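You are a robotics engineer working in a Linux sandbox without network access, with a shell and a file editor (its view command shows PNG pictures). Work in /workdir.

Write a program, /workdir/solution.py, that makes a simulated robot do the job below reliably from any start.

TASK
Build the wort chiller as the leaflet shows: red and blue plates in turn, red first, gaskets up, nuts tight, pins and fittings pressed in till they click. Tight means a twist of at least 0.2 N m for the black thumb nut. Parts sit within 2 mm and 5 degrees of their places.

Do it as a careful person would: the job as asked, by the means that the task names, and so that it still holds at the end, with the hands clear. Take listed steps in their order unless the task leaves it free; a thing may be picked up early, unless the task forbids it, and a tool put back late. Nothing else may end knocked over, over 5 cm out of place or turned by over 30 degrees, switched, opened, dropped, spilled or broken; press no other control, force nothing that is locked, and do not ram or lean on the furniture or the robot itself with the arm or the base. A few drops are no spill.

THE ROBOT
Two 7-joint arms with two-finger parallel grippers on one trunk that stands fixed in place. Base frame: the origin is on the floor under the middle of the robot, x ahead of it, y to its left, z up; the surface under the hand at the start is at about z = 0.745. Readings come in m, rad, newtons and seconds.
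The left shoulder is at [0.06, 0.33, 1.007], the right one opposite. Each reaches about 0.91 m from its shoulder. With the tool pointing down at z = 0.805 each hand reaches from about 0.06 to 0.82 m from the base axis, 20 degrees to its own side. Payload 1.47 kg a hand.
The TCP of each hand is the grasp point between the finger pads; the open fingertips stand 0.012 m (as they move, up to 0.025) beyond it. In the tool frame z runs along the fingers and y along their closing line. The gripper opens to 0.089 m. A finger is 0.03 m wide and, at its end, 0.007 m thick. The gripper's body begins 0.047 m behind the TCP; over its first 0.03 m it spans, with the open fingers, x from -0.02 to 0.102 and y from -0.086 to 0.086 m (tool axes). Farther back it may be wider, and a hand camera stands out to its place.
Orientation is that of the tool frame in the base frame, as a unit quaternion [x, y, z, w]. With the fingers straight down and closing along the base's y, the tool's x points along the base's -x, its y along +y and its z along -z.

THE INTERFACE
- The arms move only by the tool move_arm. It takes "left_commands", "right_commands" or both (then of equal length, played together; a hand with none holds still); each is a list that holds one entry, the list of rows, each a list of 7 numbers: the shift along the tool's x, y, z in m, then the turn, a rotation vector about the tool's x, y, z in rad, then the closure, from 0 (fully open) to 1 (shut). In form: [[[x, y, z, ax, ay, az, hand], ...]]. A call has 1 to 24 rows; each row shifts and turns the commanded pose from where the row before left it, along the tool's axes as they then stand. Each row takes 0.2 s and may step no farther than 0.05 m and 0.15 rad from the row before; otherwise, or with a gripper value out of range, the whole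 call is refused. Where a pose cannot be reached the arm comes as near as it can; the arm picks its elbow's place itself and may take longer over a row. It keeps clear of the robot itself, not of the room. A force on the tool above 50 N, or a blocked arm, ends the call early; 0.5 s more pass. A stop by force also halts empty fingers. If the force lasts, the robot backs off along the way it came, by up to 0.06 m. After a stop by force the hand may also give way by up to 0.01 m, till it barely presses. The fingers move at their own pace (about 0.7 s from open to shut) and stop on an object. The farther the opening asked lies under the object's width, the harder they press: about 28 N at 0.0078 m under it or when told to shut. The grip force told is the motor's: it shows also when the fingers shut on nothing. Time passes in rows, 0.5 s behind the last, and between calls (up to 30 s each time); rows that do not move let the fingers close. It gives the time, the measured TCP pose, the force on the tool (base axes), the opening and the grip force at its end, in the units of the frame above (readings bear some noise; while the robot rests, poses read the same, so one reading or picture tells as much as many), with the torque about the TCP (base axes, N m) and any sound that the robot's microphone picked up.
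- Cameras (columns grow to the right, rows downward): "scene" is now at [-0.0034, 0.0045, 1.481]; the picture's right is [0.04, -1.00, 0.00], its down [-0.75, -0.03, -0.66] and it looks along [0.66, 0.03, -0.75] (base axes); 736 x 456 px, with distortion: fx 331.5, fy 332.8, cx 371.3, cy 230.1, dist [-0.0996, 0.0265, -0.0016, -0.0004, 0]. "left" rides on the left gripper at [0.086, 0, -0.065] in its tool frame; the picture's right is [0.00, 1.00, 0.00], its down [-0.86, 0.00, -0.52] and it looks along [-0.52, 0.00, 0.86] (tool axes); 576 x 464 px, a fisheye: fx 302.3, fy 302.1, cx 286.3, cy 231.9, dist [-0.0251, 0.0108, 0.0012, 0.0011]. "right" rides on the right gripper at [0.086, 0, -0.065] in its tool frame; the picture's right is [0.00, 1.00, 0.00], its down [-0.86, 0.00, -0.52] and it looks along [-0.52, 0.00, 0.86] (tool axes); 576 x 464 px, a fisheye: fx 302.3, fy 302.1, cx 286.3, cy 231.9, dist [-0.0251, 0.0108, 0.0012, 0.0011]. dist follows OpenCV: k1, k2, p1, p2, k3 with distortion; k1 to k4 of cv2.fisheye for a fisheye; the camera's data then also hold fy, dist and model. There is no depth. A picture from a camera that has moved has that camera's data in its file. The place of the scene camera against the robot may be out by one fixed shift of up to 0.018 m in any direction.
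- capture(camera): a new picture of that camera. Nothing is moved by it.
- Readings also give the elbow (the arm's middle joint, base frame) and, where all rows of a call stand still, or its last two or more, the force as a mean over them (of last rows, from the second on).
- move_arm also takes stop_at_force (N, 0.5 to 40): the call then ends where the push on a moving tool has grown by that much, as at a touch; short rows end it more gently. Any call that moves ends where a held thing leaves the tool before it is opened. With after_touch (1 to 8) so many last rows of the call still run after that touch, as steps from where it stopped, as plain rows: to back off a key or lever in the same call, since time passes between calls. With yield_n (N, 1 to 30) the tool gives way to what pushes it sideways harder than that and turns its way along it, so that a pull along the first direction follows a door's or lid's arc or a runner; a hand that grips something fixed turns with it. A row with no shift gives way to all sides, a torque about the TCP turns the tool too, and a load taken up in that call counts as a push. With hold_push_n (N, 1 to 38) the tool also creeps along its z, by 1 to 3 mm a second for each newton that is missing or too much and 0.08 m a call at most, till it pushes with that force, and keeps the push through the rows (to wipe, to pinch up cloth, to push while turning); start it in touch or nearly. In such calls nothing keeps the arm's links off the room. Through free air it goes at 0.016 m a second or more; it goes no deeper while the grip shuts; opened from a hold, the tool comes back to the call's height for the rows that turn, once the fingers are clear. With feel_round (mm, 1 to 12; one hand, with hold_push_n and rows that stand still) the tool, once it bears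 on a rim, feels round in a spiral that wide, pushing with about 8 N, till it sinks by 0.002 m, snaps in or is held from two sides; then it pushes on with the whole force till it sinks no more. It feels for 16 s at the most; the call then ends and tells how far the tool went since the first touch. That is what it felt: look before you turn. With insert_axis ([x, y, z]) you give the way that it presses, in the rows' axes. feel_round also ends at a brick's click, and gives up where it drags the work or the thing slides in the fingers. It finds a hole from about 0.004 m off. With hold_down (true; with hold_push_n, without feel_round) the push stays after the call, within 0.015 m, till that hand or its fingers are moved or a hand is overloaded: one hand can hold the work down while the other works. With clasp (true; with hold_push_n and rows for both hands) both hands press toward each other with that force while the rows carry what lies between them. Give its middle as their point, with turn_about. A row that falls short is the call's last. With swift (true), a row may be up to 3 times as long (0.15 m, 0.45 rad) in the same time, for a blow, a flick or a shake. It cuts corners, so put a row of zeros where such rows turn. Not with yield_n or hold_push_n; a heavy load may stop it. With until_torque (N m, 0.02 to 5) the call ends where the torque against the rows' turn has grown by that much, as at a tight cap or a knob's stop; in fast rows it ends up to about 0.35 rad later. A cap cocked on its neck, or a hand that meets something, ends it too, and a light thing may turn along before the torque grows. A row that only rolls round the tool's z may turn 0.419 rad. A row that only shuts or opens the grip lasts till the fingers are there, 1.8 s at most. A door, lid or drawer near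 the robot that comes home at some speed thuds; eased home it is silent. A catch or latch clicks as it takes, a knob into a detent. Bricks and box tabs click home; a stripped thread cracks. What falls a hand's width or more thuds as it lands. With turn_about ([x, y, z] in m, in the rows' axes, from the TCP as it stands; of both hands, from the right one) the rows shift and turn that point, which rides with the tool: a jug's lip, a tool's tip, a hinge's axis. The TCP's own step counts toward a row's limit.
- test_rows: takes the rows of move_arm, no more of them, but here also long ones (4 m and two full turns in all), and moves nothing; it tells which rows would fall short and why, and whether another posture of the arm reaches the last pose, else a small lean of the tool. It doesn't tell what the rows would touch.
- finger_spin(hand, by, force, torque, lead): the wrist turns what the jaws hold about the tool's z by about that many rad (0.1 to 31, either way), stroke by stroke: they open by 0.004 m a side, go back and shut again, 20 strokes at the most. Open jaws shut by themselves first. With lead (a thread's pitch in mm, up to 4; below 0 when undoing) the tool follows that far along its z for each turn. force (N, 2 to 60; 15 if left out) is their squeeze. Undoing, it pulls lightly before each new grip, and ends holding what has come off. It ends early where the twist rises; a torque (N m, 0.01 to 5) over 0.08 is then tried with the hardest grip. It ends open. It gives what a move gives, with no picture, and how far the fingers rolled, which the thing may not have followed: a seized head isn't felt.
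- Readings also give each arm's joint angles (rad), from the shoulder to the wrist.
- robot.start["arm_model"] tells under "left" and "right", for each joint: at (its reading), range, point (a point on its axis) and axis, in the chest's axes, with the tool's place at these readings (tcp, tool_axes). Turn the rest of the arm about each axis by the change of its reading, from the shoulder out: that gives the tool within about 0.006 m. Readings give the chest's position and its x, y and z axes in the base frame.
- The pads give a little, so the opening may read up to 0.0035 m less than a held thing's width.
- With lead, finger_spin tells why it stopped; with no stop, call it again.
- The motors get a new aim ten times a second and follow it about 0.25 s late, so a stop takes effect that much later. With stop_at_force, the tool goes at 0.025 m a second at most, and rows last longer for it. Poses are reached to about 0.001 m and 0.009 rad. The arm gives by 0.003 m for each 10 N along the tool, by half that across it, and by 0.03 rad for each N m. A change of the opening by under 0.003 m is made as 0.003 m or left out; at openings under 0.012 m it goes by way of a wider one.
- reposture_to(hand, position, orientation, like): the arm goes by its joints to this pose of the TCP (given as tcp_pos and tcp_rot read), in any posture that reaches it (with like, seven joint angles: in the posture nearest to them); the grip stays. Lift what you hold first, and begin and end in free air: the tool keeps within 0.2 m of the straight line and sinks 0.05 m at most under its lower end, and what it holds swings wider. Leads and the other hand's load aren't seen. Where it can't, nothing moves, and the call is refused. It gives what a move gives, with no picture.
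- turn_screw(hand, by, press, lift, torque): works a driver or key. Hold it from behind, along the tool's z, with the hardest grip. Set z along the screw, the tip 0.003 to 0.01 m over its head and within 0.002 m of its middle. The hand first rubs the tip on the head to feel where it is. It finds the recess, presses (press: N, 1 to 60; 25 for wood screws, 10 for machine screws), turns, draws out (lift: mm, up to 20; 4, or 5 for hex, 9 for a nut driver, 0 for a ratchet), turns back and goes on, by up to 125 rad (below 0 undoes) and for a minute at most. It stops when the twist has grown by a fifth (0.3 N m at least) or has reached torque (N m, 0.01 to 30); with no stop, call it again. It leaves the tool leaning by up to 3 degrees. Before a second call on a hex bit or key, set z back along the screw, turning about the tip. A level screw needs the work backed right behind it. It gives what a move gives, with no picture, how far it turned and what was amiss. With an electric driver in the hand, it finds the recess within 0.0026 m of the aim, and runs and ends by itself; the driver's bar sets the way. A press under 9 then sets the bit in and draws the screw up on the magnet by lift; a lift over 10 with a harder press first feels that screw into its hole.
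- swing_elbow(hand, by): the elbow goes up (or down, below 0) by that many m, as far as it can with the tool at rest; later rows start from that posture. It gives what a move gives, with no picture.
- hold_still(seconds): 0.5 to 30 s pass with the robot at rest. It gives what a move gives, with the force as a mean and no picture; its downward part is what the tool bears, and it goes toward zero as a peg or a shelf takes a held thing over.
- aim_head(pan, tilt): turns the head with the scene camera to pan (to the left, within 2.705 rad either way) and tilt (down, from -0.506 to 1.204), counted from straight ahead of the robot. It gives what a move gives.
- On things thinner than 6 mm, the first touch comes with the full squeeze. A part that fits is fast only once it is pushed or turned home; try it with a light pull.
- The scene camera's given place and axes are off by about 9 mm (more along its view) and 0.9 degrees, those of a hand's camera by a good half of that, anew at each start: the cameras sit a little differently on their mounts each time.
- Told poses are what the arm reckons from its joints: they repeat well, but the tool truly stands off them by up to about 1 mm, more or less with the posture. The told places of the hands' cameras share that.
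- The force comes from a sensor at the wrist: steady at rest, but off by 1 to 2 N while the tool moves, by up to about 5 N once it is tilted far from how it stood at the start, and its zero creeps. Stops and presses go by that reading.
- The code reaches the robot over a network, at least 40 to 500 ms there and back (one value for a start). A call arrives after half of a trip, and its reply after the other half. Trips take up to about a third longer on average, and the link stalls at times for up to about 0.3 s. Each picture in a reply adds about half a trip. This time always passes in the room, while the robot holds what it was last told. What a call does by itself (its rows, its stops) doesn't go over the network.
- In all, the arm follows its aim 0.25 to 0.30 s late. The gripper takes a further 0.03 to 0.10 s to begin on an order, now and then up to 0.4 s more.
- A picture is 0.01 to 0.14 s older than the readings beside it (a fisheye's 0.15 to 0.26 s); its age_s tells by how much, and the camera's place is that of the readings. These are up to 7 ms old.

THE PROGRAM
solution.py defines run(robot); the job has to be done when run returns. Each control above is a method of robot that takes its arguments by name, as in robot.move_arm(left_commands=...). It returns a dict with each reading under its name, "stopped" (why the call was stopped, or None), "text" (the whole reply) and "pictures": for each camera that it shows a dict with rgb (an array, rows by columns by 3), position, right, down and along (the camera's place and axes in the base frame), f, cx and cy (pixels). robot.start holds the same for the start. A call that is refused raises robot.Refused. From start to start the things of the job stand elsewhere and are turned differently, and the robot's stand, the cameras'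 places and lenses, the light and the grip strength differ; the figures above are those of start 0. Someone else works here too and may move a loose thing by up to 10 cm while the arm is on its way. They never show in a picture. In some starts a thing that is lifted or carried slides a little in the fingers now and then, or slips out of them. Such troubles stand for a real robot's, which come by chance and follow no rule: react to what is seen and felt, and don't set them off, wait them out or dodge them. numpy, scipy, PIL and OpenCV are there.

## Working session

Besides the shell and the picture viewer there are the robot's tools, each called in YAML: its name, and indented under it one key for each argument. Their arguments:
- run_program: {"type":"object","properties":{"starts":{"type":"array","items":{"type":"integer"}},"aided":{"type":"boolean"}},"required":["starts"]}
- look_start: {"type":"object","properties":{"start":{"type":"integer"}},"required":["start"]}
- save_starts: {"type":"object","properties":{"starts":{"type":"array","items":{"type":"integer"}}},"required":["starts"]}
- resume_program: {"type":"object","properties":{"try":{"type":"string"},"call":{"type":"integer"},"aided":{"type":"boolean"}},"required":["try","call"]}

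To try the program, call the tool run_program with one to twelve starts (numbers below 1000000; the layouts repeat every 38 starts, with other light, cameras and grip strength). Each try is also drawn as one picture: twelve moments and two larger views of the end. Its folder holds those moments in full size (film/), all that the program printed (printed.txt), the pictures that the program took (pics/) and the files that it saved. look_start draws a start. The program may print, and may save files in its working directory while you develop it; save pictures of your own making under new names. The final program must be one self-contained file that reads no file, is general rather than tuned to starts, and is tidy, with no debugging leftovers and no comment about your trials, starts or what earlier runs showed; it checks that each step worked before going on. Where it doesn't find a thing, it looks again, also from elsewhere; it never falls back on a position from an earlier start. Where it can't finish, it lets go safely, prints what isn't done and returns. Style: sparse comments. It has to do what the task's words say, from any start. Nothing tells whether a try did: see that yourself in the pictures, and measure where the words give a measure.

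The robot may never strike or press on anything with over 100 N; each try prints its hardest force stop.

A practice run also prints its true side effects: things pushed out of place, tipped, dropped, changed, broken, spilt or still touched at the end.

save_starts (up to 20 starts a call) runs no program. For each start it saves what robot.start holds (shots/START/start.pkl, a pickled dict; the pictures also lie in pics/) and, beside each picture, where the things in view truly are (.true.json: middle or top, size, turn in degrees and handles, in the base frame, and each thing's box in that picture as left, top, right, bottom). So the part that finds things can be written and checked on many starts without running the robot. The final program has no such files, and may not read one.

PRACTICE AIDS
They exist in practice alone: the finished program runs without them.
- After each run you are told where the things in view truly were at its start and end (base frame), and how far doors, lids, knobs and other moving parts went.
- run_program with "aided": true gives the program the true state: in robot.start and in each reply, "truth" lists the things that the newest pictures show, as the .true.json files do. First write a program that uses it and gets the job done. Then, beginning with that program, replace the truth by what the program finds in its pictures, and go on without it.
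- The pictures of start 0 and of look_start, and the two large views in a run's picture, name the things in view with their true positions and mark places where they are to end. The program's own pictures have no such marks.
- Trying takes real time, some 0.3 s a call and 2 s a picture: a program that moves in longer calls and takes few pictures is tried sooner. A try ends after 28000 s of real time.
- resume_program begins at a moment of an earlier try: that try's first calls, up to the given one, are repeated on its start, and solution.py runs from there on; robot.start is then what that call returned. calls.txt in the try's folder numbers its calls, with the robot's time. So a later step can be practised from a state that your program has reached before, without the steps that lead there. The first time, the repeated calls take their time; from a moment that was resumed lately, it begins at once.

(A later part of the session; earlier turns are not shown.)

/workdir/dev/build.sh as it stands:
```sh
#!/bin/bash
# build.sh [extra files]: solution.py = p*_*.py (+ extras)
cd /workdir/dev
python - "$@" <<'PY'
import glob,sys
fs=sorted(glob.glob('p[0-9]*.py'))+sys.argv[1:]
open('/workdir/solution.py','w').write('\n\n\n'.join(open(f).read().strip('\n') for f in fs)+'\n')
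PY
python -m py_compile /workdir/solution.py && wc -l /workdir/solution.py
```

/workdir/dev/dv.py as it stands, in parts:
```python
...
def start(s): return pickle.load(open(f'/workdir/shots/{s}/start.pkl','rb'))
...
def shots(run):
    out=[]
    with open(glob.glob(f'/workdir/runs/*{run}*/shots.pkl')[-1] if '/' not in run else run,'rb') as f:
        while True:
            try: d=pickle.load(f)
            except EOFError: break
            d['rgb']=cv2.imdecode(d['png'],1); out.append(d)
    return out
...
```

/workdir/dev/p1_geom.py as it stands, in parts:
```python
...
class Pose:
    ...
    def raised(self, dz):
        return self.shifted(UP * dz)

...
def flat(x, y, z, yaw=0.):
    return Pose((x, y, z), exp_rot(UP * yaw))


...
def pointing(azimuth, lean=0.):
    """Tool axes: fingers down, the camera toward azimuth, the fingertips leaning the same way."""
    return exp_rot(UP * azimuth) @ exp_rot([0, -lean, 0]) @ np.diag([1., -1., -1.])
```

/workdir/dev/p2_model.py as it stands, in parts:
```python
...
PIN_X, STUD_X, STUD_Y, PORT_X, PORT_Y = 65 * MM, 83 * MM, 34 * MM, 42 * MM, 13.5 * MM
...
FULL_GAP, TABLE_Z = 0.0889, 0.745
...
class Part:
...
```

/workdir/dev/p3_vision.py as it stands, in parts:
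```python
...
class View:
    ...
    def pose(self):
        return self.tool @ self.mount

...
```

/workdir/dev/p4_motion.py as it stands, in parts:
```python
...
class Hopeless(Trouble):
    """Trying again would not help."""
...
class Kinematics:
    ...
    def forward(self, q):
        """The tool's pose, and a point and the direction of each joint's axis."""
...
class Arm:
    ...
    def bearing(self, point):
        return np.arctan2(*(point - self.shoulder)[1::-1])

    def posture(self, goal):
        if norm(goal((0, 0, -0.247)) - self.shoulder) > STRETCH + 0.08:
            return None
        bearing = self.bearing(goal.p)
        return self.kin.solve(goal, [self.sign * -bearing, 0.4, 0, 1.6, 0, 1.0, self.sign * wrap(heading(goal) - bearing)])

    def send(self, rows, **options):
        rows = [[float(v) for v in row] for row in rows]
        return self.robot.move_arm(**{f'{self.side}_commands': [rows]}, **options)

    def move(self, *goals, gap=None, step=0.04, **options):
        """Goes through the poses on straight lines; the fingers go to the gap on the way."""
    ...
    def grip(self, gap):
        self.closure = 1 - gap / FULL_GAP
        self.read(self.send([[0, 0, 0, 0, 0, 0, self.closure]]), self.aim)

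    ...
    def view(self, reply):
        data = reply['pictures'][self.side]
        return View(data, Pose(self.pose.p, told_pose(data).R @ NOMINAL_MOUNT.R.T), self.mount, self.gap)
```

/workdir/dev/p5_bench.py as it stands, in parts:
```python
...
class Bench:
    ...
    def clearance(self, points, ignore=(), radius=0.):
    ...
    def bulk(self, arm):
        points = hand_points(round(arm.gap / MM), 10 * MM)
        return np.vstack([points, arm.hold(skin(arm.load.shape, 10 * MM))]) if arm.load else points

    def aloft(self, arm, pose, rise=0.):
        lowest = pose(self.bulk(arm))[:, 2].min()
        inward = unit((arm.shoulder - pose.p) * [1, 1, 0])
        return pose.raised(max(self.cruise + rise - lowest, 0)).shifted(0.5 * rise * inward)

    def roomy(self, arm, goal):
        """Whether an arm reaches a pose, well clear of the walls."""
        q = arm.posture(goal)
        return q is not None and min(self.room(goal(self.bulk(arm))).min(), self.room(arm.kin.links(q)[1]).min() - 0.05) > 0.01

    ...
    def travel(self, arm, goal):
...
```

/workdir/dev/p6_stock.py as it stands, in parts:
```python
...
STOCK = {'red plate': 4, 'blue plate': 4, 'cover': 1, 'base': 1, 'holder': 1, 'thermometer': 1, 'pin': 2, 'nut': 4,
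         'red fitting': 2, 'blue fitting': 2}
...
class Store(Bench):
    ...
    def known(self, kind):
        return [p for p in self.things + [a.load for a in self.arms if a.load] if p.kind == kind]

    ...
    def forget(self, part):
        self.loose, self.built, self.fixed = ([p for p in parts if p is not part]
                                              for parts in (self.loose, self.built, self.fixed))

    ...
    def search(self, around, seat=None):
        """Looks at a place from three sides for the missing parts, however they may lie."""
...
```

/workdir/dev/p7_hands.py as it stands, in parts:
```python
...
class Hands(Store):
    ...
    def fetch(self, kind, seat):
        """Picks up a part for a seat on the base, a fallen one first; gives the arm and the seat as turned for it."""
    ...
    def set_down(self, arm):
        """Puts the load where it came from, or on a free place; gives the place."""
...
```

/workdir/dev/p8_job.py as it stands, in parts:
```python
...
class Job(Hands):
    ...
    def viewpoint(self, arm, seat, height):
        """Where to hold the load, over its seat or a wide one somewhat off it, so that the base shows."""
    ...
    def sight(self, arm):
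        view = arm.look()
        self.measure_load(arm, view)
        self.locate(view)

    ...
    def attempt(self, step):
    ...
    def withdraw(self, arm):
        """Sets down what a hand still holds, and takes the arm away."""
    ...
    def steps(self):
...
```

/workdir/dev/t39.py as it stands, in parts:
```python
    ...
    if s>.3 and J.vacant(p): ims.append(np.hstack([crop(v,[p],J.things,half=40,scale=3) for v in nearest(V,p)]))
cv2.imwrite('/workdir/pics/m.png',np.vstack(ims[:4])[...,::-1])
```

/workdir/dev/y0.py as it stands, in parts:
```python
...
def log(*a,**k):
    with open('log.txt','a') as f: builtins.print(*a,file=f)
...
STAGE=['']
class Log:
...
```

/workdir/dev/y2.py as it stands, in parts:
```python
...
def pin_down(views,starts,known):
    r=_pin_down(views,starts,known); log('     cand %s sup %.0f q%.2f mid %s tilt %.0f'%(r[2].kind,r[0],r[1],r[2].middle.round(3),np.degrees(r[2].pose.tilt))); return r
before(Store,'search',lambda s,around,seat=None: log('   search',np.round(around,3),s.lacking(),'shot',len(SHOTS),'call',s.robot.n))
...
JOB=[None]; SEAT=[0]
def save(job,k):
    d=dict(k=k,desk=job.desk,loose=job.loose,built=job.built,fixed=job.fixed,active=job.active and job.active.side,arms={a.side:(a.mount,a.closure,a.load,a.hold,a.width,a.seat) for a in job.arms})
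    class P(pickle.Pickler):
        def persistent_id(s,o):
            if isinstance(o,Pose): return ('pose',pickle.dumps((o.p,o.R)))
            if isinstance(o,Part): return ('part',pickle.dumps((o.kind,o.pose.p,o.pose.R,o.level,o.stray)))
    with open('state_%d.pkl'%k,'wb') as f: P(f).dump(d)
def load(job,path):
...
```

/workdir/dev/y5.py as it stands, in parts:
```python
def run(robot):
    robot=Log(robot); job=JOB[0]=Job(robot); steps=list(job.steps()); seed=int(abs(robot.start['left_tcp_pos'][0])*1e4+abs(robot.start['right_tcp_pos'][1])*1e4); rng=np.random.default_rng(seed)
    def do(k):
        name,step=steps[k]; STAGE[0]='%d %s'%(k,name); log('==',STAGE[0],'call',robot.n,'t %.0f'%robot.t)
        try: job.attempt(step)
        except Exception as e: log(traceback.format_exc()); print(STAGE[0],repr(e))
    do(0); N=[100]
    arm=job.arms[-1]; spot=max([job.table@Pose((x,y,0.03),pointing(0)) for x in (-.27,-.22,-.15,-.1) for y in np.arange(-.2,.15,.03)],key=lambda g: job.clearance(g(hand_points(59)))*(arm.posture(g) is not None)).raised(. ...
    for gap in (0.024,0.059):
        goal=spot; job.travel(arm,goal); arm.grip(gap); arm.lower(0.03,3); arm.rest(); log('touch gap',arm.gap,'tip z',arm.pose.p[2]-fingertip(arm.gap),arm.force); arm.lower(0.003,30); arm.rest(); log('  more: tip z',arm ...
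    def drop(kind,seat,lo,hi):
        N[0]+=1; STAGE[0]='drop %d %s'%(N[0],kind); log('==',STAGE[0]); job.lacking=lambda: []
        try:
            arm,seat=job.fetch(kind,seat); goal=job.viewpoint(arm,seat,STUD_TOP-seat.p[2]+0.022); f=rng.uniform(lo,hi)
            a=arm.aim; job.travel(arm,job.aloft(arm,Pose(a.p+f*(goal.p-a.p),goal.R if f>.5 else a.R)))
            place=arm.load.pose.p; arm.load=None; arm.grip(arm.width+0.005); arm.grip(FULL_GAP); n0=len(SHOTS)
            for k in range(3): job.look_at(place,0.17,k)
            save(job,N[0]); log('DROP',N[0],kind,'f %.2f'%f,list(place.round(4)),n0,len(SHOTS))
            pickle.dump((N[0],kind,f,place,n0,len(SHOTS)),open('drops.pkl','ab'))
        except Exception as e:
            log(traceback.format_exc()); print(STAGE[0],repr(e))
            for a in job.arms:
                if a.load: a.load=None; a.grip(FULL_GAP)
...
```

```bash
cd /workdir/runs; grep -v "fit \|cand " 021_start16/log.txt | cut -c1-210 | sed -n '1,200p' | grep -v "take True\|^   pick" | head -150
```

```text
== 0 finding the parts call 0 t 0
== 1 a guide pin call 37 t 56
   load: slide [-0.3 -0.2  0. ] tilt 0.2
   #55 move_arm >> stopped in row 1 (left hand): FORCE
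   lower 5: left 4.2 F[ 1.4 -0.5 -1.4] gap 8.1
   #60 move_arm >> heard: snap
   press: 72.6(1,-0,-2.7) 72.6(-3,1,4.0) 72.6(-1,0,6.5) 71.7(-1,1,9.6) 67.8(2,-0,7.4)* 67.8(3,-1,-3.2)*
   release: off [0.1 0.2 0.3] F[ 3.7 -0.9 -4.2]
== 2 a guide pin call 67 t 105
   load: slide [-0.2  0.   0.1] tilt 0.1
   #86 move_arm >> stopped in row 1 (left hand): FORCE
   lower 5: left 4.3 F[ 0.6 -0.7 -1.6] gap 8.1
   #90 move_arm >> heard: snap
   press: 72.2(0,-0,-3.4) 72.3(-2,1,2.5) 72.0(-2,1,6.8) 68.4(1,-1,5.0)* 68.4(0,-0,0.6)*
   release: off [-0.  -0.2  0.6] F[ 1.2 -0.3 -2.8]
== 3 plate 1 call 97 t 138
   load: slide [0.2 0.1 0.2] tilt 0.3
   load: slide [0.2 0.1 0.3] tilt 0.3
   lower 3: left 38.9 F[ 0.2 -0.1 -1. ] gap 51.9
   #121 move_arm >> stopped in row 2 (left hand): FORCE
   release: off [ 0.3 -0.1  7.1] F[ 0.3 -0.2  0. ]
== 4 plate 2 call 125 t 176
   load: slide [-0.2  0.1  0.2] tilt 0.1
   load: slide [-0.2  0.1  0.2] tilt 0.1
   lower 3: left 34.7 F[ 0.1 -0.2 -1.1] gap 51.9
   #148 move_arm >> stopped in row 1 (left hand): FORCE
   release: off [-0.  -0.2  5.6] F[-0.1 -0.3 -0.3]
== 5 plate 3 call 152 t 213
   load: slide [-0.3  0.1 -0.1] tilt 0.2
   load: slide [-0.3  0.1 -0. ] tilt 0.1
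   lower 3: left 30.2 F[ 0.2 -0.4 -1.1] gap 51.9
   #175 move_arm >> stopped in row 1 (left hand): FORCE
   release: off [ 0.2 -0.4  5.6] F[-0.3 -0.3 -0.5]
== 6 plate 4 call 179 t 252
   load: slide [-0.1  0.1 -0.3] tilt 0.2
   load: slide [-0.1  0.1 -0.3] tilt 0.6
   lower 3: left 25.4 F[ 0.  -0.2 -1.2] gap 51.9
   #202 move_arm >> stopped in row 1 (left hand): FORCE
   release: off [-0.5 -0.2  5. ] F[ 0.  -0.1  0. ]
== 7 plate 5 call 206 t 288
   load: slide [ 0.5  0.  -0.1] tilt 0.1
   load: slide [ 0.5  0.  -0.1] tilt 0.1
   lower 3: left 21.3 F[-0.2 -0.4 -0.7] gap 51.9
   #230 move_arm >> stopped in row 1 (right hand): FORCE
   release: off [-0.1 -0.2  6.1] F[ 0.3 -0.4 -0.1]
== 8 plate 6 call 234 t 327
   load: slide [-0.   0.  -0.3] tilt 0.2
   load: slide [-0.1  0.  -0.3] tilt 0.2
   lower 3: left 16.6 F[ 0.1 -0.6 -1. ] gap 51.9
   #257 move_arm >> stopped in row 1 (right hand): FORCE
   release: off [0.4 0.2 6. ] F[ 0.5 -0.8 -0.1]
== 9 plate 7 call 261 t 364
   load: slide [ 0.2  0.  -0.2] tilt 0.2
   load: slide [ 0.2  0.  -0.1] tilt 0.1
   lower 3: left 12.4 F[-0.1 -0.6 -1.2] gap 51.9
   #284 move_arm >> stopped in row 1 (right hand): FORCE
   release: off [ 0.4 -0.   5.6] F[ 0.4 -0.8  0.3]
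== 10 plate 8 call 288 t 403
   load: slide [-0.1  0.  -0. ] tilt 0.2
   load: slide [-0.1  0.  -0. ] tilt 0.2
   lower 3: left 7.7 F[ 0.1 -0.9 -1.2] gap 51.9
   #311 move_arm >> stopped in row 1 (right hand): FORCE
   release: off [0.9 0.2 5.5] F[ 0.1 -0.9  0. ]
== 11 the cover call 315 t 438
   load: slide [-0.1  0.1 -0.2] tilt 0.2
   load: slide [-0.1  0.1 -0.2] tilt 0.3
   lower 3: left 24.1 F[ 0.1 -0.5 -4.8] gap 21.9
   #337 move_arm >> stopped in row 1 (right hand): FORCE
   release: off [-0.1  0.1  0. ] F[ 0.5 -0.4 -2.5]
== 12 putting on a nut call 341 t 472
   load: slide [ 0.1 -0.5  0. ] tilt 0.0
   #359 move_arm >> stopped in row 1 (left hand): FORCE
   lower 4: left 0.9 F[-0.2 -0.2  0.4] gap 23.7
   release: off [ 0.4 -0.6  1. ] F[-0.2 -0.2  0.4]
== 13 putting on a nut call 363 t 502
   #371 move_arm >> stopped in row 2 (left hand): FORCE
   take False gap 35.7 F[ 0.1 -0.3  0.2]
   search [0.539 0.223 0.755] ['nut'] shot 71 call 373
   enter nut [0.5689 0.2373 0.745 ] yaw 0 tilt 0 stray
   load: slide [-0.2  0.1 -0.1] tilt 0.0
   #400 move_arm >> stopped in row 1 (left hand): FORCE
   lower 4: left 0.4 F[-0.2 -0.7  0.6] gap 24.0
   release: off [-0.2 -0.1  0.3] F[-0.2 -0.7  0.6]
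== 14 putting on a nut call 404 t 568
   load: slide [-0.3 -0.2 -0. ] tilt 0.2
   #421 move_arm >> stopped in row 1 (left hand): FORCE
   lower 4: left 0.5 F[-0.2 -0.3  0.1] gap 24.0
   release: off [-0.3 -0.1  0.7] F[-0.2 -0.3  0.1]
== 15 putting on a nut call 425 t 593
   load: slide [ 0.   0.2 -0.1] tilt 0.1
   #442 move_arm >> stopped in row 1 (left hand): FORCE
   lower 4: left 0.4 F[-0.2 -0.3  0.3] gap 24.0
   release: off [ 0.3 -0.3  0.5] F[-0.2 -0.3  0.3]
== 16 tightening the nuts call 446 t 620
== 17 a red fitting call 446 t 620
   load: slide [-0.6 -0.   0.1] tilt 0.5
   #464 move_arm >> stopped in row 1 (left hand): FORCE
   lower 5: left 7.3 F[ 0.3 -0.6 -1.5] gap 17.7
   press: 107.9(-0,-0,-2.0) 108.1(-3,1,3.7) 108.0(-3,0,7.0) 105.7(1,-0,7.1) 105.3(-1,-0,11.8) 104.7(-2,0,14.9) 104.2(-2,1,18.6) 104.3(1,-0,1.7)
   release: off [0.1 0.1 3.8] F[ 1.1 -0.2  1.7]
   #481 move_arm >> stopped in row 1 (left hand): FORCE
   lower 4: left [0.629  0.0472 0.8758] F[ 0.1 -0.3  0.7] gap 0.0
   #488 move_arm >> heard: snap
   press: 130.8(0,-0,0.4) 130.8(-0,0,5.2) 130.8(0,-0,8.3) 130.7(-1,0,12.5) 130.7(-1,0,16.9) 130.4(-1,1,20.0) 126.4(0,-1,19.5)* 126.6(1,-0,3.0)*
== 18 a red fitting call 490 t 675
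   load: slide [ 0.  -0.1 -0.1] tilt 0.1
   #508 move_arm >> stopped in row 1 (left hand): FORCE
   lower 5: left 7.5 F[ 0.  -0.5 -0.3] gap 17.1
   press: 108.3(-0,-0,-1.5) 108.3(-1,0,2.8) 108.2(-2,0,7.1) 106.0(0,-0,7.8) 105.9(1,-1,10.6) 105.2(-2,1,15.1) 105.2(0,-1,1.1)
   release: off [0.1 0.1 4.4] F[ 0.  -0.6  1.1]
   #524 move_arm >> stopped in row 1 (left hand): FORCE
   lower 4: left [ 0.6293 -0.0403  0.8767] F[ 0.1 -0.4  0.9] gap 0.0
   #531 move_arm >> heard: snap
   press: 131.3(-0,-0,0.1) 131.3(-1,0,3.7) 131.3(-1,0,7.8) 131.2(-1,-0,12.2) 131.1(-1,0,15.4) 130.8(-1,-0,18.5) 126.9(0,-0,17.4)* 127.0(1,-0,2.5)*
== 19 a blue fitting call 533 t 727
   load: slide [-0.3  0.  -0.1] tilt 0.3
   #551 move_arm >> stopped in row 1 (left hand): FORCE
   lower 5: left 5.7 F[-0.1 -0.2 -3. ] gap 18.0
   press: 107.3(-0,-1,-3.1) 106.2(0,-0,0.6) 106.2(-2,1,5.8) 105.8(-2,0,8.8) 105.2(0,-1,10.3) 104.4(-2,0,15.2) 104.4(-1,-0,-1.1)
   release: off [0.8 0.2 4.4] F[-1.3 -0.4 -1.1]
   #567 move_arm >> stopped in row 1 (left hand): FORCE
   lower 4: left [0.6553 0.0389 0.8762] F[-0.2 -0.2  0.9] gap 0.0
   #574 move_arm >> heard: snap
   press: 131.2(-0,-0,0.5) 131.2(-0,-1,4.9) 131.2(0,-0,8.0) 131.1(-1,0,11.7) 130.9(-1,0,15.4) 130.2(-1,0,18.3) 126.5(0,0,17.8)* 126.6(1,-1,2.5)*
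== 20 a blue fitting call 576 t 780
   load: slide [-0.9  0.2  0.4] tilt 0.5
   #594 move_arm >> stopped in row 1 (left hand): FORCE
   lower 5: left 8.3 F[ 0.6 -0.8 -0.7] gap 17.7
   press: 108.3(0,-0,-1.2) 108.4(-2,1,3.6) 108.3(-2,1,6.9) 106.0(2,-2,6.3) 105.6(-0,-0,11.6) 105.0(-1,1,14.9) 104.4(-0,0,17.8) 104.4(-1,0,1.8)
   release: off [ 0.2 -0.3  4.6] F[-0.9  0.4  1.8]
   #611 move_arm >> stopped in row 1 (left hand): FORCE
   lower 4: left [ 0.6026 -0.0323  0.876 ] F[0.5 0.  1.1] gap 0.0
   #619 move_arm >> heard: snap
   press: 131.0(-0,0,0.6) 131.0(-1,1,5.4) 130.9(-2,0,8.7) 130.9(0,-0,10.7) 130.8(-1,1,16.0) 130.6(-1,0,19.3) 130.0(-1,1,22.6) 126.5(-0,-1,22.2)* 126.7(-1,1,3.1)*
== 21 the thermometer call 621 t 836
   load: slide [ 0.4 -0.1  0.6] tilt 0.5
   #638 move_arm >> stopped in row 1 (left hand): FORCE
   lower 5: left 9.5 F[-0.2 -0.2 -4.2] gap 32.1
   press: 130.0(-0,-0,-4.3) 130.0(-2,1,2.9) 128.5(-1,-0,4.1) 125.9(1,-1,4.6) 124.9(1,-0,7.6) 124.4(-0,-1,10.8) 123.6(-0,0,13.7) 123.0(1,-1,16.1) 123.0(0,-1,-2.7)
   release: off [-0.3  0.2  4.4] F[ 0.4 -0.6 -2.7]
   #656 move_arm >> stopped in row 1 (left hand): FORCE
   lower 4: left [0.6295 0.0025 0.88  ] F[-0.4 -0.1  0.9] gap 0.0
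   #662 move_arm >> heard: snap
   press: 134.8(-0,-0,0.3) 134.8(-2,1,4.0) 134.8(-2,0,8.8) 134.7(-2,-0,11.7) 134.7(-2,0,16.2) 129.8(1,-1,13.3)* 129.8(1,-1,2.9)*
```

```bash
cd /workdir/runs; sed -n '/== 13/,/== 14/p' 021_start16/log.txt | cut -c1-200; cd ../dev; cat > sv.py <<'EOF'
# sv.py RUN i j k ... : shots side by side
from dv import *
S=shots(sys.argv[1]); idx=list(map(int,sys.argv[2:])); ims=[cv2.putText(S[i]['rgb'][:,40:-40].copy(),str(i),(5,25),0,.8,(255,255,0),2) for i in idx]
while len(ims)%3 and len(ims)>3: ims.append(0*ims[0])
cv2.imwrite('/workdir/pics/m.png',np.vstack([np.hstack(ims[i:i+3]) for i in range(0,len(ims),3)])[...,::-1])
EOF
python sv.py 021_start16 69 70 71
```

```text
== 13 putting on a nut call 363 t 502
   pick left nut [0.5396 0.2223 0.745 ] lean 8 cant 0 p[-2.  3. 31.] seat
   fit nut v[69] q0.89 p[0.5394 0.2226 0.7449] d[ 0.   0.  -0.1] dyaw0.0 tilt0.0
   fit nut v[70] q1.00 p[0.5392 0.2225 0.7449] d[-0.2 -0.  -0.1] dyaw0.0 tilt0.0
   #371 move_arm >> stopped in row 2 (left hand): FORCE
   take False gap 35.7 F[ 0.1 -0.3  0.2]
   search [0.539 0.223 0.755] ['nut'] shot 71 call 373
     cand nut sup 98 q0.96 mid [0.569 0.237 0.756] tilt 0
     cand nut sup 3 q0.44 mid [0.683 0.096 0.756] tilt 0
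     cand nut sup -6 q0.33 mid [0.62  0.106 0.78 ] tilt 90
     cand nut sup 3 q0.46 mid [0.641 0.102 0.758] tilt 48
     cand nut sup -11 q0.28 mid [0.631 0.104 0.78 ] tilt 90
     cand nut sup 98 q0.96 mid [0.569 0.237 0.756] tilt 0
     cand nut sup 8 q0.51 mid [0.633 0.11  0.756] tilt 90
     cand nut sup 11 q0.54 mid [0.62  0.112 0.758] tilt 48
   enter nut [0.5689 0.2373 0.745 ] yaw 0 tilt 0 stray
   pick left nut [0.5689 0.2373 0.745 ] lean 8 cant 0 p[-2.  3. 31.] seat
   fit nut v[74] q0.94 p[0.5688 0.2374 0.7449] d[-0.  -0.  -0.1] dyaw0.0 tilt0.0
   fit nut v[75] q1.00 p[0.5687 0.2376 0.7449] d[-0.1  0.2 -0.1] dyaw0.0 tilt0.0
   take True gap 24.0 F[ 0.  -0.4  0. ]
   load: slide [-0.2  0.1 -0.1] tilt 0.0
   fit base+ v[76] q0.88 p[0.6288 0.0038 0.7452] d[0.  0.9 0.2] dyaw0.2 tilt0.0
   #400 move_arm >> stopped in row 1 (left hand): FORCE
   lower 4: left 0.4 F[-0.2 -0.7  0.6] gap 24.0
   release: off [-0.2 -0.1  0.3] F[-0.2 -0.7  0.6]
   fit nut v[77] q0.67 p[ 0.6346 -0.0855  0.8176] d[-0.5  0.2 -0.6] dyaw0.0 tilt0.0
   fit base+ v[77] q0.97 p[0.6286 0.0038 0.7451] d[-0.2  0.   0.1] dyaw-0.1 tilt0.0
== 14 putting on a nut call 404 t 568
```

View /workdir/pics/m.png

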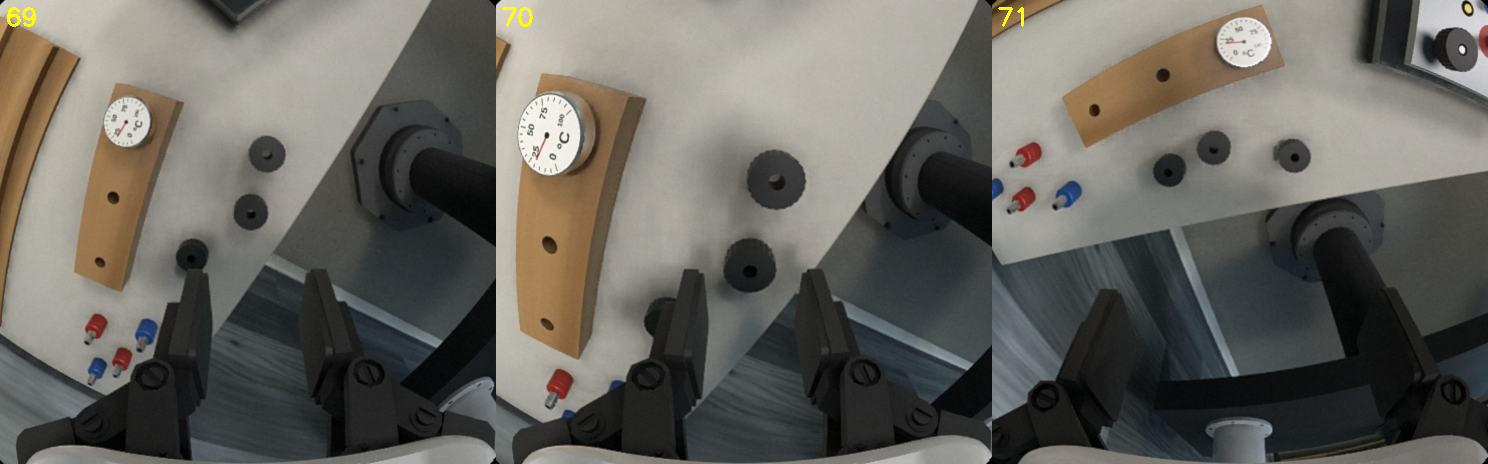

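```bash
cd /workdir/dev; cat > y7.py <<'EOF'
# rescue practice: own drops of small parts with nothing built
def run(robot):
    robot=Log(robot); job=JOB[0]=Job(robot); steps=list(job.steps())
    rng=np.random.default_rng(int(abs(robot.start['left_tcp_pos'][0])*1e4+abs(robot.start['right_tcp_pos'][1])*1e4+robot.start['pictures']['scene']['rgb'].sum()%1000))
    STAGE[0]='0 finding the parts'; job.attempt(steps[0][1]); save(job,1); N=[100]
    def drop(kind,seat,lean):
        N[0]+=1; STAGE[0]='drop %d %s'%(N[0],kind); log('==',STAGE[0],'call',robot.n,'t %.0f'%robot.t); state=[0]
        def step():
            arm,_=job.fetch(kind,seat)
            if state[0]==0:
                goal=job.viewpoint(arm,seat,0.04); a=arm.aim
                for _ in range(50):
                    f=rng.uniform(0.1,0.75); p=a.p+f*(goal.p-a.p); g=job.aloft(arm,Pose((*p[:2],0.8),pointing(arm.bearing(p),lean) if lean else a.R))
                    if job.roomy(arm,g): break
                job.travel(arm,g)
                if lean:
                    for d in (0.08,0.06,0.04,0.02,0):
                        if job.clearance(g.raised(-d)(job.bulk(arm)))>0.008 and arm.posture(g.raised(-d)) is not None: break
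                    arm.move(g.raised(-d))
                state[0]=1; log('   DROP at',arm.load.middle,'lean',lean,'call',robot.n)
                arm.send([[0]*6+[1-(arm.width+0.006)/FULL_GAP]]); arm.grip(0)
                raise Hopeless('did not drop')
            job.travel(arm,job.viewpoint(arm,seat,0.06)); job.sight(arm); part=arm.load
            log('   RESCUED',kind,'call',robot.n,'tilt %.0f'%np.degrees(part.pose.tilt)); print(STAGE[0],'rescued')
            job.search(job.set_down(arm))
        try: job.attempt(step)
        except Exception as e:
            log(traceback.format_exc()); print(STAGE[0],'STOP',repr(e))
            for a in job.arms:
                if a.load: job.withdraw(a)
            STOCK[kind]=len(job.known(kind))
        for p in job.loose: p.stray=p.stray and p.tilted
        for p in [p for p in job.loose if p.stray]: job.forget(p); job.fixed.append(Part('junk',p.pose,p.shape)); STOCK[p.kind]-=1
        save(job,N[0])
    F,Nt=flat(PORT_X,PORT_Y,.068),flat(STUD_X,STUD_Y,.073)
    for a in PLAN(F,Nt): drop(*a)
PLAN=lambda F,Nt: [('red fitting',F,1.0),('nut',Nt,1.2),('blue fitting',F,1.0),('thermometer',flat(0,0,.096),0),('nut',Nt,0.8),('pin',flat(PIN_X,0,.012),1.0)]
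EOF
cat > y6.py <<'EOF'
# own drops in the real sequence: the fingers are opened for a moment
INJECT={}
_getattr=Log.__getattr__
def _ga(s,name):
    f=_getattr(s,name)
    def g(**k):
        job=JOB[0]; arm=job and job.loaded; step=int(STAGE[0].split()[0]) if STAGE[0][:1].isdigit() else -1
        if not hasattr(Log,'rng'): Log.rng=np.random.default_rng(int(s.start['pictures']['scene']['rgb'].sum()%100000))
        how=INJECT.get(step)
        if arm and how is not None and arm.seat and (name=='reposture_to' and how<=1 or name=='move_arm' and how>1 and k.get('stop_at_force')):
            del INJECT[step]
            if name=='reposture_to':
                end=Pose(k['position'],Rotation.from_quat(k['orientation']).as_matrix()); q=arm.q+how*(np.array(k['like'])-arm.q); t=arm.kin.forward(q)[0]
                if how>0.02: f(hand=arm.side,position=t.p.tolist(),orientation=Rotation.from_matrix(t.R).as_quat().tolist(),like=q.tolist())
            m=_getattr(s,'move_arm'); m(**{arm.side+'_commands':[[[0]*6+[1-(arm.width+0.005)/FULL_GAP]]]}); log('   DROP',arm.load.kind,'f %.2f'%how,'call',s.n)
            return m(**{arm.side+'_commands':[[[0]*6+[1]]]})
        return f(**k)
    return g
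Log.__getattr__=_ga
_run=run
def run(robot):
    rng=np.random.default_rng(int(robot.start['pictures']['scene']['rgb'].sum()%100000))
    for k in WHERE(rng): INJECT[int(k)]=float(rng.choice([0,rng.uniform(.1,.9),rng.uniform(.1,.9),rng.uniform(.5,.9),1,2]))
    log('inject',INJECT); _run(robot)
WHERE=lambda rng: [rng.choice([1,2]),*rng.choice(range(3,11),4,replace=False),11]
EOF
./build.sh y0.py y2.py y7.py
```

```text
1999 /workdir/solution.py
```

run_program:
  starts: [22,23,24,26]

```text
start 22: the program ran to its end; ended at 2086 s after 1123 calls; force stops 0; side effects: pc nut3 on the floor; picture: runs/022_start22/film.png
truly, at the start (base frame, m): chiller base middle [0.615, 0.009, 0.789], turned -96.0 degrees; red chiller plate middle [0.77, 0.158, 0.762], turned 0.0 degrees; blue chiller plate middle [0.624, -0.159, 0.762], turned 6.0 degrees; red chiller plate middle [0.77, 0.328, 0.762], turned 0.0 degrees; blue chiller plate middle [0.77, 0.243, 0.762], turned 0.0 degrees; red chiller plate middle [0.643, -0.328, 0.762], turned 6.0 degrees; blue chiller plate middle [0.652, -0.413, 0.762], turned 6.0 degrees; red chiller plate middle [0.633, -0.244, 0.762], turned 6.0 degrees; blue chiller plate middle [0.769, 0.413, 0.762], turned 0.0 degrees; chiller cover plate middle [0.801, -0.246, 0.762], turned -85.0 degrees; brass guide pin middle [0.651, 0.273, 0.779], turned -88.0 degrees; brass guide pin middle [0.653, 0.218, 0.779], turned -88.0 degrees; black thumb nut middle [0.59, 0.345, 0.753], turned -96.0 degrees; black thumb nut middle [0.552, 0.298, 0.753], turned -81.0 degrees; black thumb nut middle [0.59, 0.217, 0.753], turned -110.0 degrees; black thumb nut middle [0.543, 0.158, 0.753], turned -79.0 degrees
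truly, at the end (base frame, m): chiller base middle [0.615, 0.009, 0.789], turned -96.0 degrees; red chiller plate middle [0.77, 0.158, 0.762], turned 0.0 degrees; blue chiller plate middle [0.624, -0.159, 0.762], turned 6.0 degrees; red chiller plate middle [0.77, 0.328, 0.762], turned 0.0 degrees; blue chiller plate middle [0.771, 0.243, 0.762], turned 1.0 degrees; red chiller plate middle [0.643, -0.328, 0.762], turned 6.0 degrees; blue chiller plate middle [0.652, -0.413, 0.762], turned 6.0 degrees; red chiller plate middle [0.633, -0.244, 0.762], turned 6.0 degrees; blue chiller plate middle [0.769, 0.413, 0.762], turned 0.0 degrees; chiller cover plate middle [0.801, -0.246, 0.762], turned -85.0 degrees; brass guide pin middle [0.67, 0.224, 0.773], turned -103.0 degrees; brass guide pin middle [0.653, 0.219, 0.779], turned -88.0 degrees; black thumb nut middle [0.636, 0.368, 0.753], turned 24.0 degrees; black thumb nut middle [0.552, 0.298, 0.753], turned -81.0 degrees; black thumb nut middle [0.585, 0.22, 0.753], turned -108.0 degrees; black thumb nut middle [0.589, 0.46, 0.008], turned 65.0 degrees
drop 101 red fitting | the red fitting slipped out of the hand
drop 101 red fitting rescued
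drop 102 nut | the nut slipped out of the hand
drop 102 nut rescued
drop 103 blue fitting | the blue fitting slipped out of the hand
drop 103 blue fitting rescued
drop 104 thermometer | the thermometer slipped out of the hand
drop 104 thermometer STOP Hopeless('no hand can take a thermometer from where it lies')
drop 105 nut | the nut slipped out of the hand
drop 105 nut | a nut could not be picked up
drop 105 nut | the nut slipped out of the hand
drop 105 nut rescued
drop 106 pin | the pin slipped out of the hand
drop 106 pin | the left arm has no free way
drop 106 pin | the left arm has no free way
drop 106 pin | the left arm has no free way
drop 106 pin | the left arm has no free way
drop 106 pin | the left arm has no free way
drop 106 pin STOP Hopeless('the left arm has no free way')

start 23: the program ran to its end; ended at 4602 s after 2390 calls; force stops 2, the hardest at 50 N; side effects: none; picture: runs/022_start23/film.png
truly, at the start (base frame, m): chiller base middle [0.651, 0.007, 0.789], turned -81.0 degrees; red chiller plate middle [0.762, 0.176, 0.762], turned 0.0 degrees; blue chiller plate middle [0.606, -0.169, 0.762], turned -5.0 degrees; red chiller plate middle [0.762, 0.346, 0.762], turned 0.0 degrees; blue chiller plate middle [0.762, 0.261, 0.762], turned 0.0 degrees; red chiller plate middle [0.591, -0.339, 0.762], turned -5.0 degrees; blue chiller plate middle [0.583, -0.423, 0.762], turned -5.0 degrees; red chiller plate middle [0.598, -0.254, 0.762], turned -5.0 degrees; blue chiller plate middle [0.762, 0.431, 0.762], turned 0.0 degrees; chiller cover plate middle [0.788, -0.228, 0.762], turned -75.0 degrees; brass guide pin middle [0.628, 0.302, 0.779], turned -91.0 degrees; brass guide pin middle [0.627, 0.247, 0.779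], turned -91.0 degrees; black thumb nut middle [0.566, 0.334, 0.753], turned -111.0 degrees; black thumb nut middle [0.545, 0.265, 0.753], turned -101.0 degrees; black thumb nut middle [0.545, 0.215, 0.753], turned -101.0 degrees; black thumb nut middle [0.633, 0.144, 0.753], turned -89.0 degrees
truly, at the end (base frame, m): chiller base middle [0.651, 0.007, 0.789], turned -81.0 degrees; red chiller plate middle [0.762, 0.176, 0.762], turned 0.0 degrees; blue chiller plate middle [0.606, -0.169, 0.762], turned -5.0 degrees; red chiller plate middle [0.762, 0.346, 0.762], turned 0.0 degrees; blue chiller plate middle [0.762, 0.261, 0.762], turned 0.0 degrees; red chiller plate middle [0.591, -0.339, 0.762], turned -5.0 degrees; blue chiller plate middle [0.583, -0.423, 0.762], turned -5.0 degrees; red chiller plate middle [0.598, -0.254, 0.762], turned -5.0 degrees; blue chiller plate middle [0.762, 0.431, 0.762], turned 0.0 degrees; chiller cover plate middle [0.788, -0.228, 0.762], turned -75.0 degrees; brass guide pin middle [0.682, 0.246, 0.749], turned -122.0 degrees; brass guide pin middle [0.625, 0.248, 0.779], turned -92.0 degrees; black thumb nut middle [0.576, 0.34, 0.753], turned -122.0 degrees; black thumb nut middle [0.577, -0.081, 0.753], turned -96.0 degrees; black thumb nut middle [0.54, 0.217, 0.753], turned -99.0 degrees; black thumb nut middle [0.602, -0.087, 0.757], turned 101.0 degrees
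drop 101 red fitting | the red fitting slipped out of the hand
drop 101 red fitting | a red fitting could not be picked up
drop 101 red fitting | a red fitting could not be picked up
drop 101 red fitting | a red fitting could not be picked up
drop 101 red fitting | a red fitting could not be picked up
drop 101 red fitting | a red fitting could not be picked up
drop 101 red fitting STOP Hopeless('a red fitting could not be picked up')
drop 102 nut | the nut slipped out of the hand
drop 102 nut rescued
drop 103 blue fitting | the blue fitting slipped out of the hand
drop 103 blue fitting | a blue fitting could not be picked up
drop 103 blue fitting | a blue fitting could not be picked up
drop 103 blue fitting | a blue fitting could not be picked up
drop 103 blue fitting rescued
drop 104 thermometer | the thermometer slipped out of the hand
drop 104 thermometer rescued
drop 105 nut | the nut slipped out of the hand
drop 105 nut | a nut could not be picked up
drop 105 nut rescued
drop 106 pin | the pin slipped out of the hand
drop 106 pin rescued

start 24: the program ran to its end; ended at 1475 s after 848 calls; force stops 0; side effects: none; picture: runs/022_start24/film.png
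truly, at the start (base frame, m): chiller base middle [0.597, 0.026, 0.789], turned -88.0 degrees; red chiller plate middle [0.759, 0.21, 0.762], turned 0.0 degrees; blue chiller plate middle [0.584, -0.191, 0.762], turned 5.0 degrees; red chiller plate middle [0.759, 0.38, 0.762], turned 0.0 degrees; blue chiller plate middle [0.759, 0.295, 0.762], turned 0.0 degrees; red chiller plate middle [0.598, -0.361, 0.762], turned 5.0 degrees; blue chiller plate middle [0.606, -0.445, 0.762], turned 5.0 degrees; red chiller plate middle [0.591, -0.276, 0.762], turned 5.0 degrees; blue chiller plate middle [0.76, 0.465, 0.762], turned 0.0 degrees; chiller cover plate middle [0.771, -0.229, 0.762], turned -90.0 degrees; brass guide pin middle [0.629, 0.287, 0.779], turned -90.0 degrees; brass guide pin middle [0.629, 0.232, 0.779], turned -90.0 degrees; black thumb nut middle [0.571, 0.339, 0.753], turned -116.0 degrees; black thumb nut middle [0.57, 0.287, 0.753], turned -74.0 degrees; black thumb nut middle [0.553, 0.219, 0.753], turned -72.0 degrees; black thumb nut middle [0.558, 0.164, 0.753], turned -100.0 degrees
truly, at the end (base frame, m): chiller base middle [0.597, 0.026, 0.789], turned -88.0 degrees; red chiller plate middle [0.759, 0.21, 0.762], turned 0.0 degrees; blue chiller plate middle [0.584, -0.191, 0.762], turned 5.0 degrees; red chiller plate middle [0.759, 0.38, 0.762], turned 0.0 degrees; blue chiller plate middle [0.759, 0.295, 0.762], turned 0.0 degrees; red chiller plate middle [0.598, -0.361, 0.762], turned 5.0 degrees; blue chiller plate middle [0.606, -0.445, 0.762], turned 5.0 degrees; red chiller plate middle [0.591, -0.276, 0.762], turned 5.0 degrees; blue chiller plate middle [0.76, 0.465, 0.762], turned 0.0 degrees; chiller cover plate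 middle [0.771, -0.229, 0.762], turned -90.0 degrees; brass guide pin middle [0.669, 0.245, 0.762], turned 58.0 degrees; brass guide pin middle [0.628, 0.232, 0.779], turned -90.0 degrees; black thumb nut middle [0.577, 0.37, 0.753], turned -75.0 degrees; black thumb nut middle [0.57, 0.287, 0.753], turned -74.0 degrees; black thumb nut middle [0.588, 0.154, 0.753], turned 69.0 degrees; black thumb nut middle [0.726, 0.1, 0.753], turned -72.0 degrees
drop 101 red fitting | the red fitting slipped out of the hand
drop 101 red fitting rescued
drop 102 nut | the nut slipped out of the hand
drop 102 nut rescued
drop 103 blue fitting | the blue fitting slipped out of the hand
drop 103 blue fitting rescued
drop 104 thermometer | the thermometer slipped out of the hand
drop 104 thermometer | a thermometer could not be picked up
drop 104 thermometer STOP Hopeless('no hand can take a thermometer from where it lies')
drop 105 nut | the nut slipped out of the hand
drop 105 nut rescued
drop 106 pin | the pin slipped out of the hand
drop 106 pin rescued

start 26: the program ran to its end; ended at 4620 s after 2546 calls; force stops 2, the hardest at 50 N; side effects: pc nut2 on the floor; picture: runs/022_start26/film.png
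truly, at the start (base frame, m): chiller base middle [0.645, 0.007, 0.789], turned -97.0 degrees; red chiller plate middle [0.758, 0.182, 0.762], turned 1.0 degrees; blue chiller plate middle [0.579, -0.187, 0.762], turned 2.0 degrees; red chiller plate middle [0.755, 0.352, 0.762], turned 1.0 degrees; blue chiller plate middle [0.756, 0.267, 0.762], turned 1.0 degrees; red chiller plate middle [0.585, -0.356, 0.762], turned 2.0 degrees; blue chiller plate middle [0.588, -0.441, 0.762], turned 2.0 degrees; red chiller plate middle [0.582, -0.272, 0.762], turned 2.0 degrees; blue chiller plate middle [0.754, 0.437, 0.762], turned 1.0 degrees; chiller cover plate middle [0.766, -0.266, 0.762], turned -82.0 degrees; brass guide pin middle [0.628, 0.26, 0.779], turned -85.0 degrees; brass guide pin middle [0.633, 0.206, 0.779], turned -85.0 degrees; black thumb nut middle [0.598, 0.329, 0.753], turned -110.0 degrees; black thumb nut middle [0.539, 0.32, 0.753], turned -89.0 degrees; black thumb nut middle [0.573, 0.246, 0.753], turned -100.0 degrees; black thumb nut middle [0.54, 0.082, 0.753], turned -80.0 degrees
truly, at the end (base frame, m): chiller base middle [0.645, 0.007, 0.789], turned -97.0 degrees; red chiller plate middle [0.758, 0.182, 0.762], turned 1.0 degrees; blue chiller plate middle [0.579, -0.187, 0.762], turned 2.0 degrees; red chiller plate middle [0.755, 0.352, 0.762], turned 1.0 degrees; blue chiller plate middle [0.756, 0.267, 0.762], turned 1.0 degrees; red chiller plate middle [0.585, -0.356, 0.762], turned 2.0 degrees; blue chiller plate middle [0.588, -0.441, 0.762], turned 2.0 degrees; red chiller plate middle [0.582, -0.272, 0.762], turned 2.0 degrees; blue chiller plate middle [0.754, 0.437, 0.762], turned 1.0 degrees; chiller cover plate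 middle [0.766, -0.266, 0.762], turned -82.0 degrees; brass guide pin middle [0.681, 0.215, 0.749], turned -136.0 degrees; brass guide pin middle [0.633, 0.205, 0.779], turned -85.0 degrees; black thumb nut middle [0.642, 0.144, 0.777], turned 154.0 degrees; black thumb nut middle [0.537, 0.319, 0.753], turned -83.0 degrees; black thumb nut middle [0.321, 0.513, 0.012], turned 105.0 degrees; black thumb nut middle [0.54, 0.082, 0.753], turned -80.0 degrees
drop 101 red fitting | the red fitting slipped out of the hand
drop 101 red fitting | a red fitting could not be picked up
drop 101 red fitting | a red fitting could not be picked up
drop 101 red fitting | a red fitting could not be picked up
drop 101 red fitting | a red fitting could not be picked up
drop 101 red fitting | a red fitting could not be picked up
drop 101 red fitting STOP Hopeless('a red fitting could not be picked up')
drop 102 nut | the nut slipped out of the hand
drop 102 nut rescued
drop 103 blue fitting | the blue fitting slipped out of the hand
drop 103 blue fitting | a blue fitting could not be picked up
drop 103 blue fitting | a blue fitting could not be picked up
drop 103 blue fitting | a blue fitting could not be picked up
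drop 103 blue fitting | a blue fitting could not be picked up
drop 103 blue fitting rescued
drop 104 thermometer | the thermometer slipped out of the hand
drop 104 thermometer STOP Hopeless('no hand can take a thermometer from where it lies')
drop 105 nut | the nut slipped out of the hand
drop 105 nut rescued
drop 106 pin | the pin slipped out of the hand
drop 106 pin | the left arm has no free way
drop 106 pin | the left arm has no free way
drop 106 pin | the left arm has no free way
drop 106 pin | the left arm has no free way
drop 106 pin | the left arm has no free way
drop 106 pin STOP Hopeless('the left arm has no free way')
```

```bash
cd /workdir/runs; grep -v "fit \|cand " 022_start23/log.txt | cut -c1-190 | sed -n '1,75p'
```

```text
== drop 101 red fitting call 37 t 64
   pick left red fitting [0.5946 0.4404 0.7451] lean 0 cant 0 p[ 0.  0. 32.] seat
   take True gap 17.9 F[ 0.1  0.  -0.1]
   REFUSED reposture_to it found no way there; nothing moved
   REFUSED reposture_to it found no way there; nothing moved
   DROP at [0.6397 0.1563 0.8104] lean 1.0 call 53
   TROUBLE Lost('the red fitting slipped out of the hand') at [0.6207 0.162  0.822 ] call 55
   search [0.639 0.156 0.81 ] ['red fitting'] shot 14 call 58
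   LOST nut [0.6332 0.1434 0.745 ] [16, 14, 15]
   enter nut [0.6453 0.1312 0.745 ] yaw 0 tilt 0 stray
   enter red fitting [0.6524 0.1492 0.7539] yaw 151 tilt 90 stray
   no plan
   shift red fitting False
   #74 move_arm >> stopped in row 2 (left hand): FORCE
   lower 3: left [0.6437 0.1541 0.7869] F[0.  0.4 1.2] gap 0.0
   search [0.559 0.164 0.754] ['red fitting'] shot 17 call 76
   enter red fitting [0.6528 0.1489 0.7541] yaw 155 tilt 90 stray
   drag red fitting True
   no plan
   shift red fitting False
   #90 move_arm >> stopped in row 2 (left hand): FORCE
   lower 3: left [0.6443 0.1534 0.7868] F[-0.4  0.6  0.8] gap 0.0
   search [0.559 0.158 0.754] ['red fitting'] shot 20 call 92
   enter red fitting [0.6534 0.1475 0.7539] yaw 152 tilt 90 stray
   drag red fitting True
   no plan
   shift red fitting False
   #106 move_arm >> stopped in row 2 (left hand): FORCE
   lower 3: left [0.6443 0.1527 0.7869] F[0.2 0.1 0.2] gap 0.0
   search [0.56  0.161 0.754] ['red fitting'] shot 23 call 108
   enter red fitting [0.6548 0.1454 0.7542] yaw 150 tilt 90 stray
   drag red fitting True
   no plan
   shift red fitting False
   #122 move_arm >> stopped in row 2 (left hand): FORCE
   lower 3: left [0.6461 0.1506 0.7869] F[0.  0.3 1.3] gap 0.0
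   search [0.562 0.161 0.754] ['red fitting'] shot 26 call 124
   enter red fitting [0.6583 0.1498 0.7539] yaw 149 tilt 90 stray
   drag red fitting True
   no plan
   shift red fitting False
   #138 move_arm >> stopped in row 2 (left hand): FORCE
   lower 3: left [0.6502 0.1551 0.7871] F[0.2 0.3 0.7] gap 0.0
   search [0.567 0.134 0.754] ['red fitting'] shot 29 call 140
   enter red fitting [0.6525 0.1404 0.7536] yaw 147 tilt 89 stray
   drag red fitting True
   no plan
   shift red fitting False
   #154 move_arm >> stopped in row 2 (left hand): FORCE
   lower 3: left [0.6439 0.146  0.7871] F[-0.1  0.   1. ] gap 0.0
   #155 move_arm >> stopped in row 7 (left hand): the force on the tool passed its limit at 50 N (the readings are from after the stop); the commanded pose is now the measured one
   search [0.561 0.162 0.754] ['red fitting'] shot 32 call 156
   enter red fitting [0.6538 0.1397 0.7543] yaw 146 tilt 91 stray
   drag red fitting True
   no plan
   shift red fitting False
   #170 move_arm >> stopped in row 2 (left hand): FORCE
   lower 3: left [0.6458 0.1451 0.7869] F[0.1 0.1 0.7] gap 0.0
   search [0.562 0.163 0.754] ['red fitting'] shot 35 call 172
   enter red fitting [0.6417 0.1397 0.7538] yaw 137 tilt 90 stray
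   drag red fitting True
   no plan
   shift red fitting False
   #186 move_arm >> stopped in row 2 (left hand): FORCE
   lower 3: left [0.6347 0.1461 0.7877] F[ 0.3 -0.3  1.3] gap 0.0
   search [0.549 0.143 0.754] ['red fitting'] shot 38 call 188
   enter red fitting [0.6348 0.1299 0.7539] yaw 130 tilt 90 stray
   drag red fitting True
   no plan
   shift red fitting False
   #202 move_arm >> stopped in row 2 (left hand): FORCE
   lower 3: left [0.6287 0.1373 0.787 ] F[-0.6 -0.3  1.3] gap 0.0
   search [0.574 0.142 0.754] ['red fitting'] shot 41 call 204
   enter red fitting [0.6255 0.1211 0.7539] yaw 121 tilt 88 stray
   drag red fitting True
```

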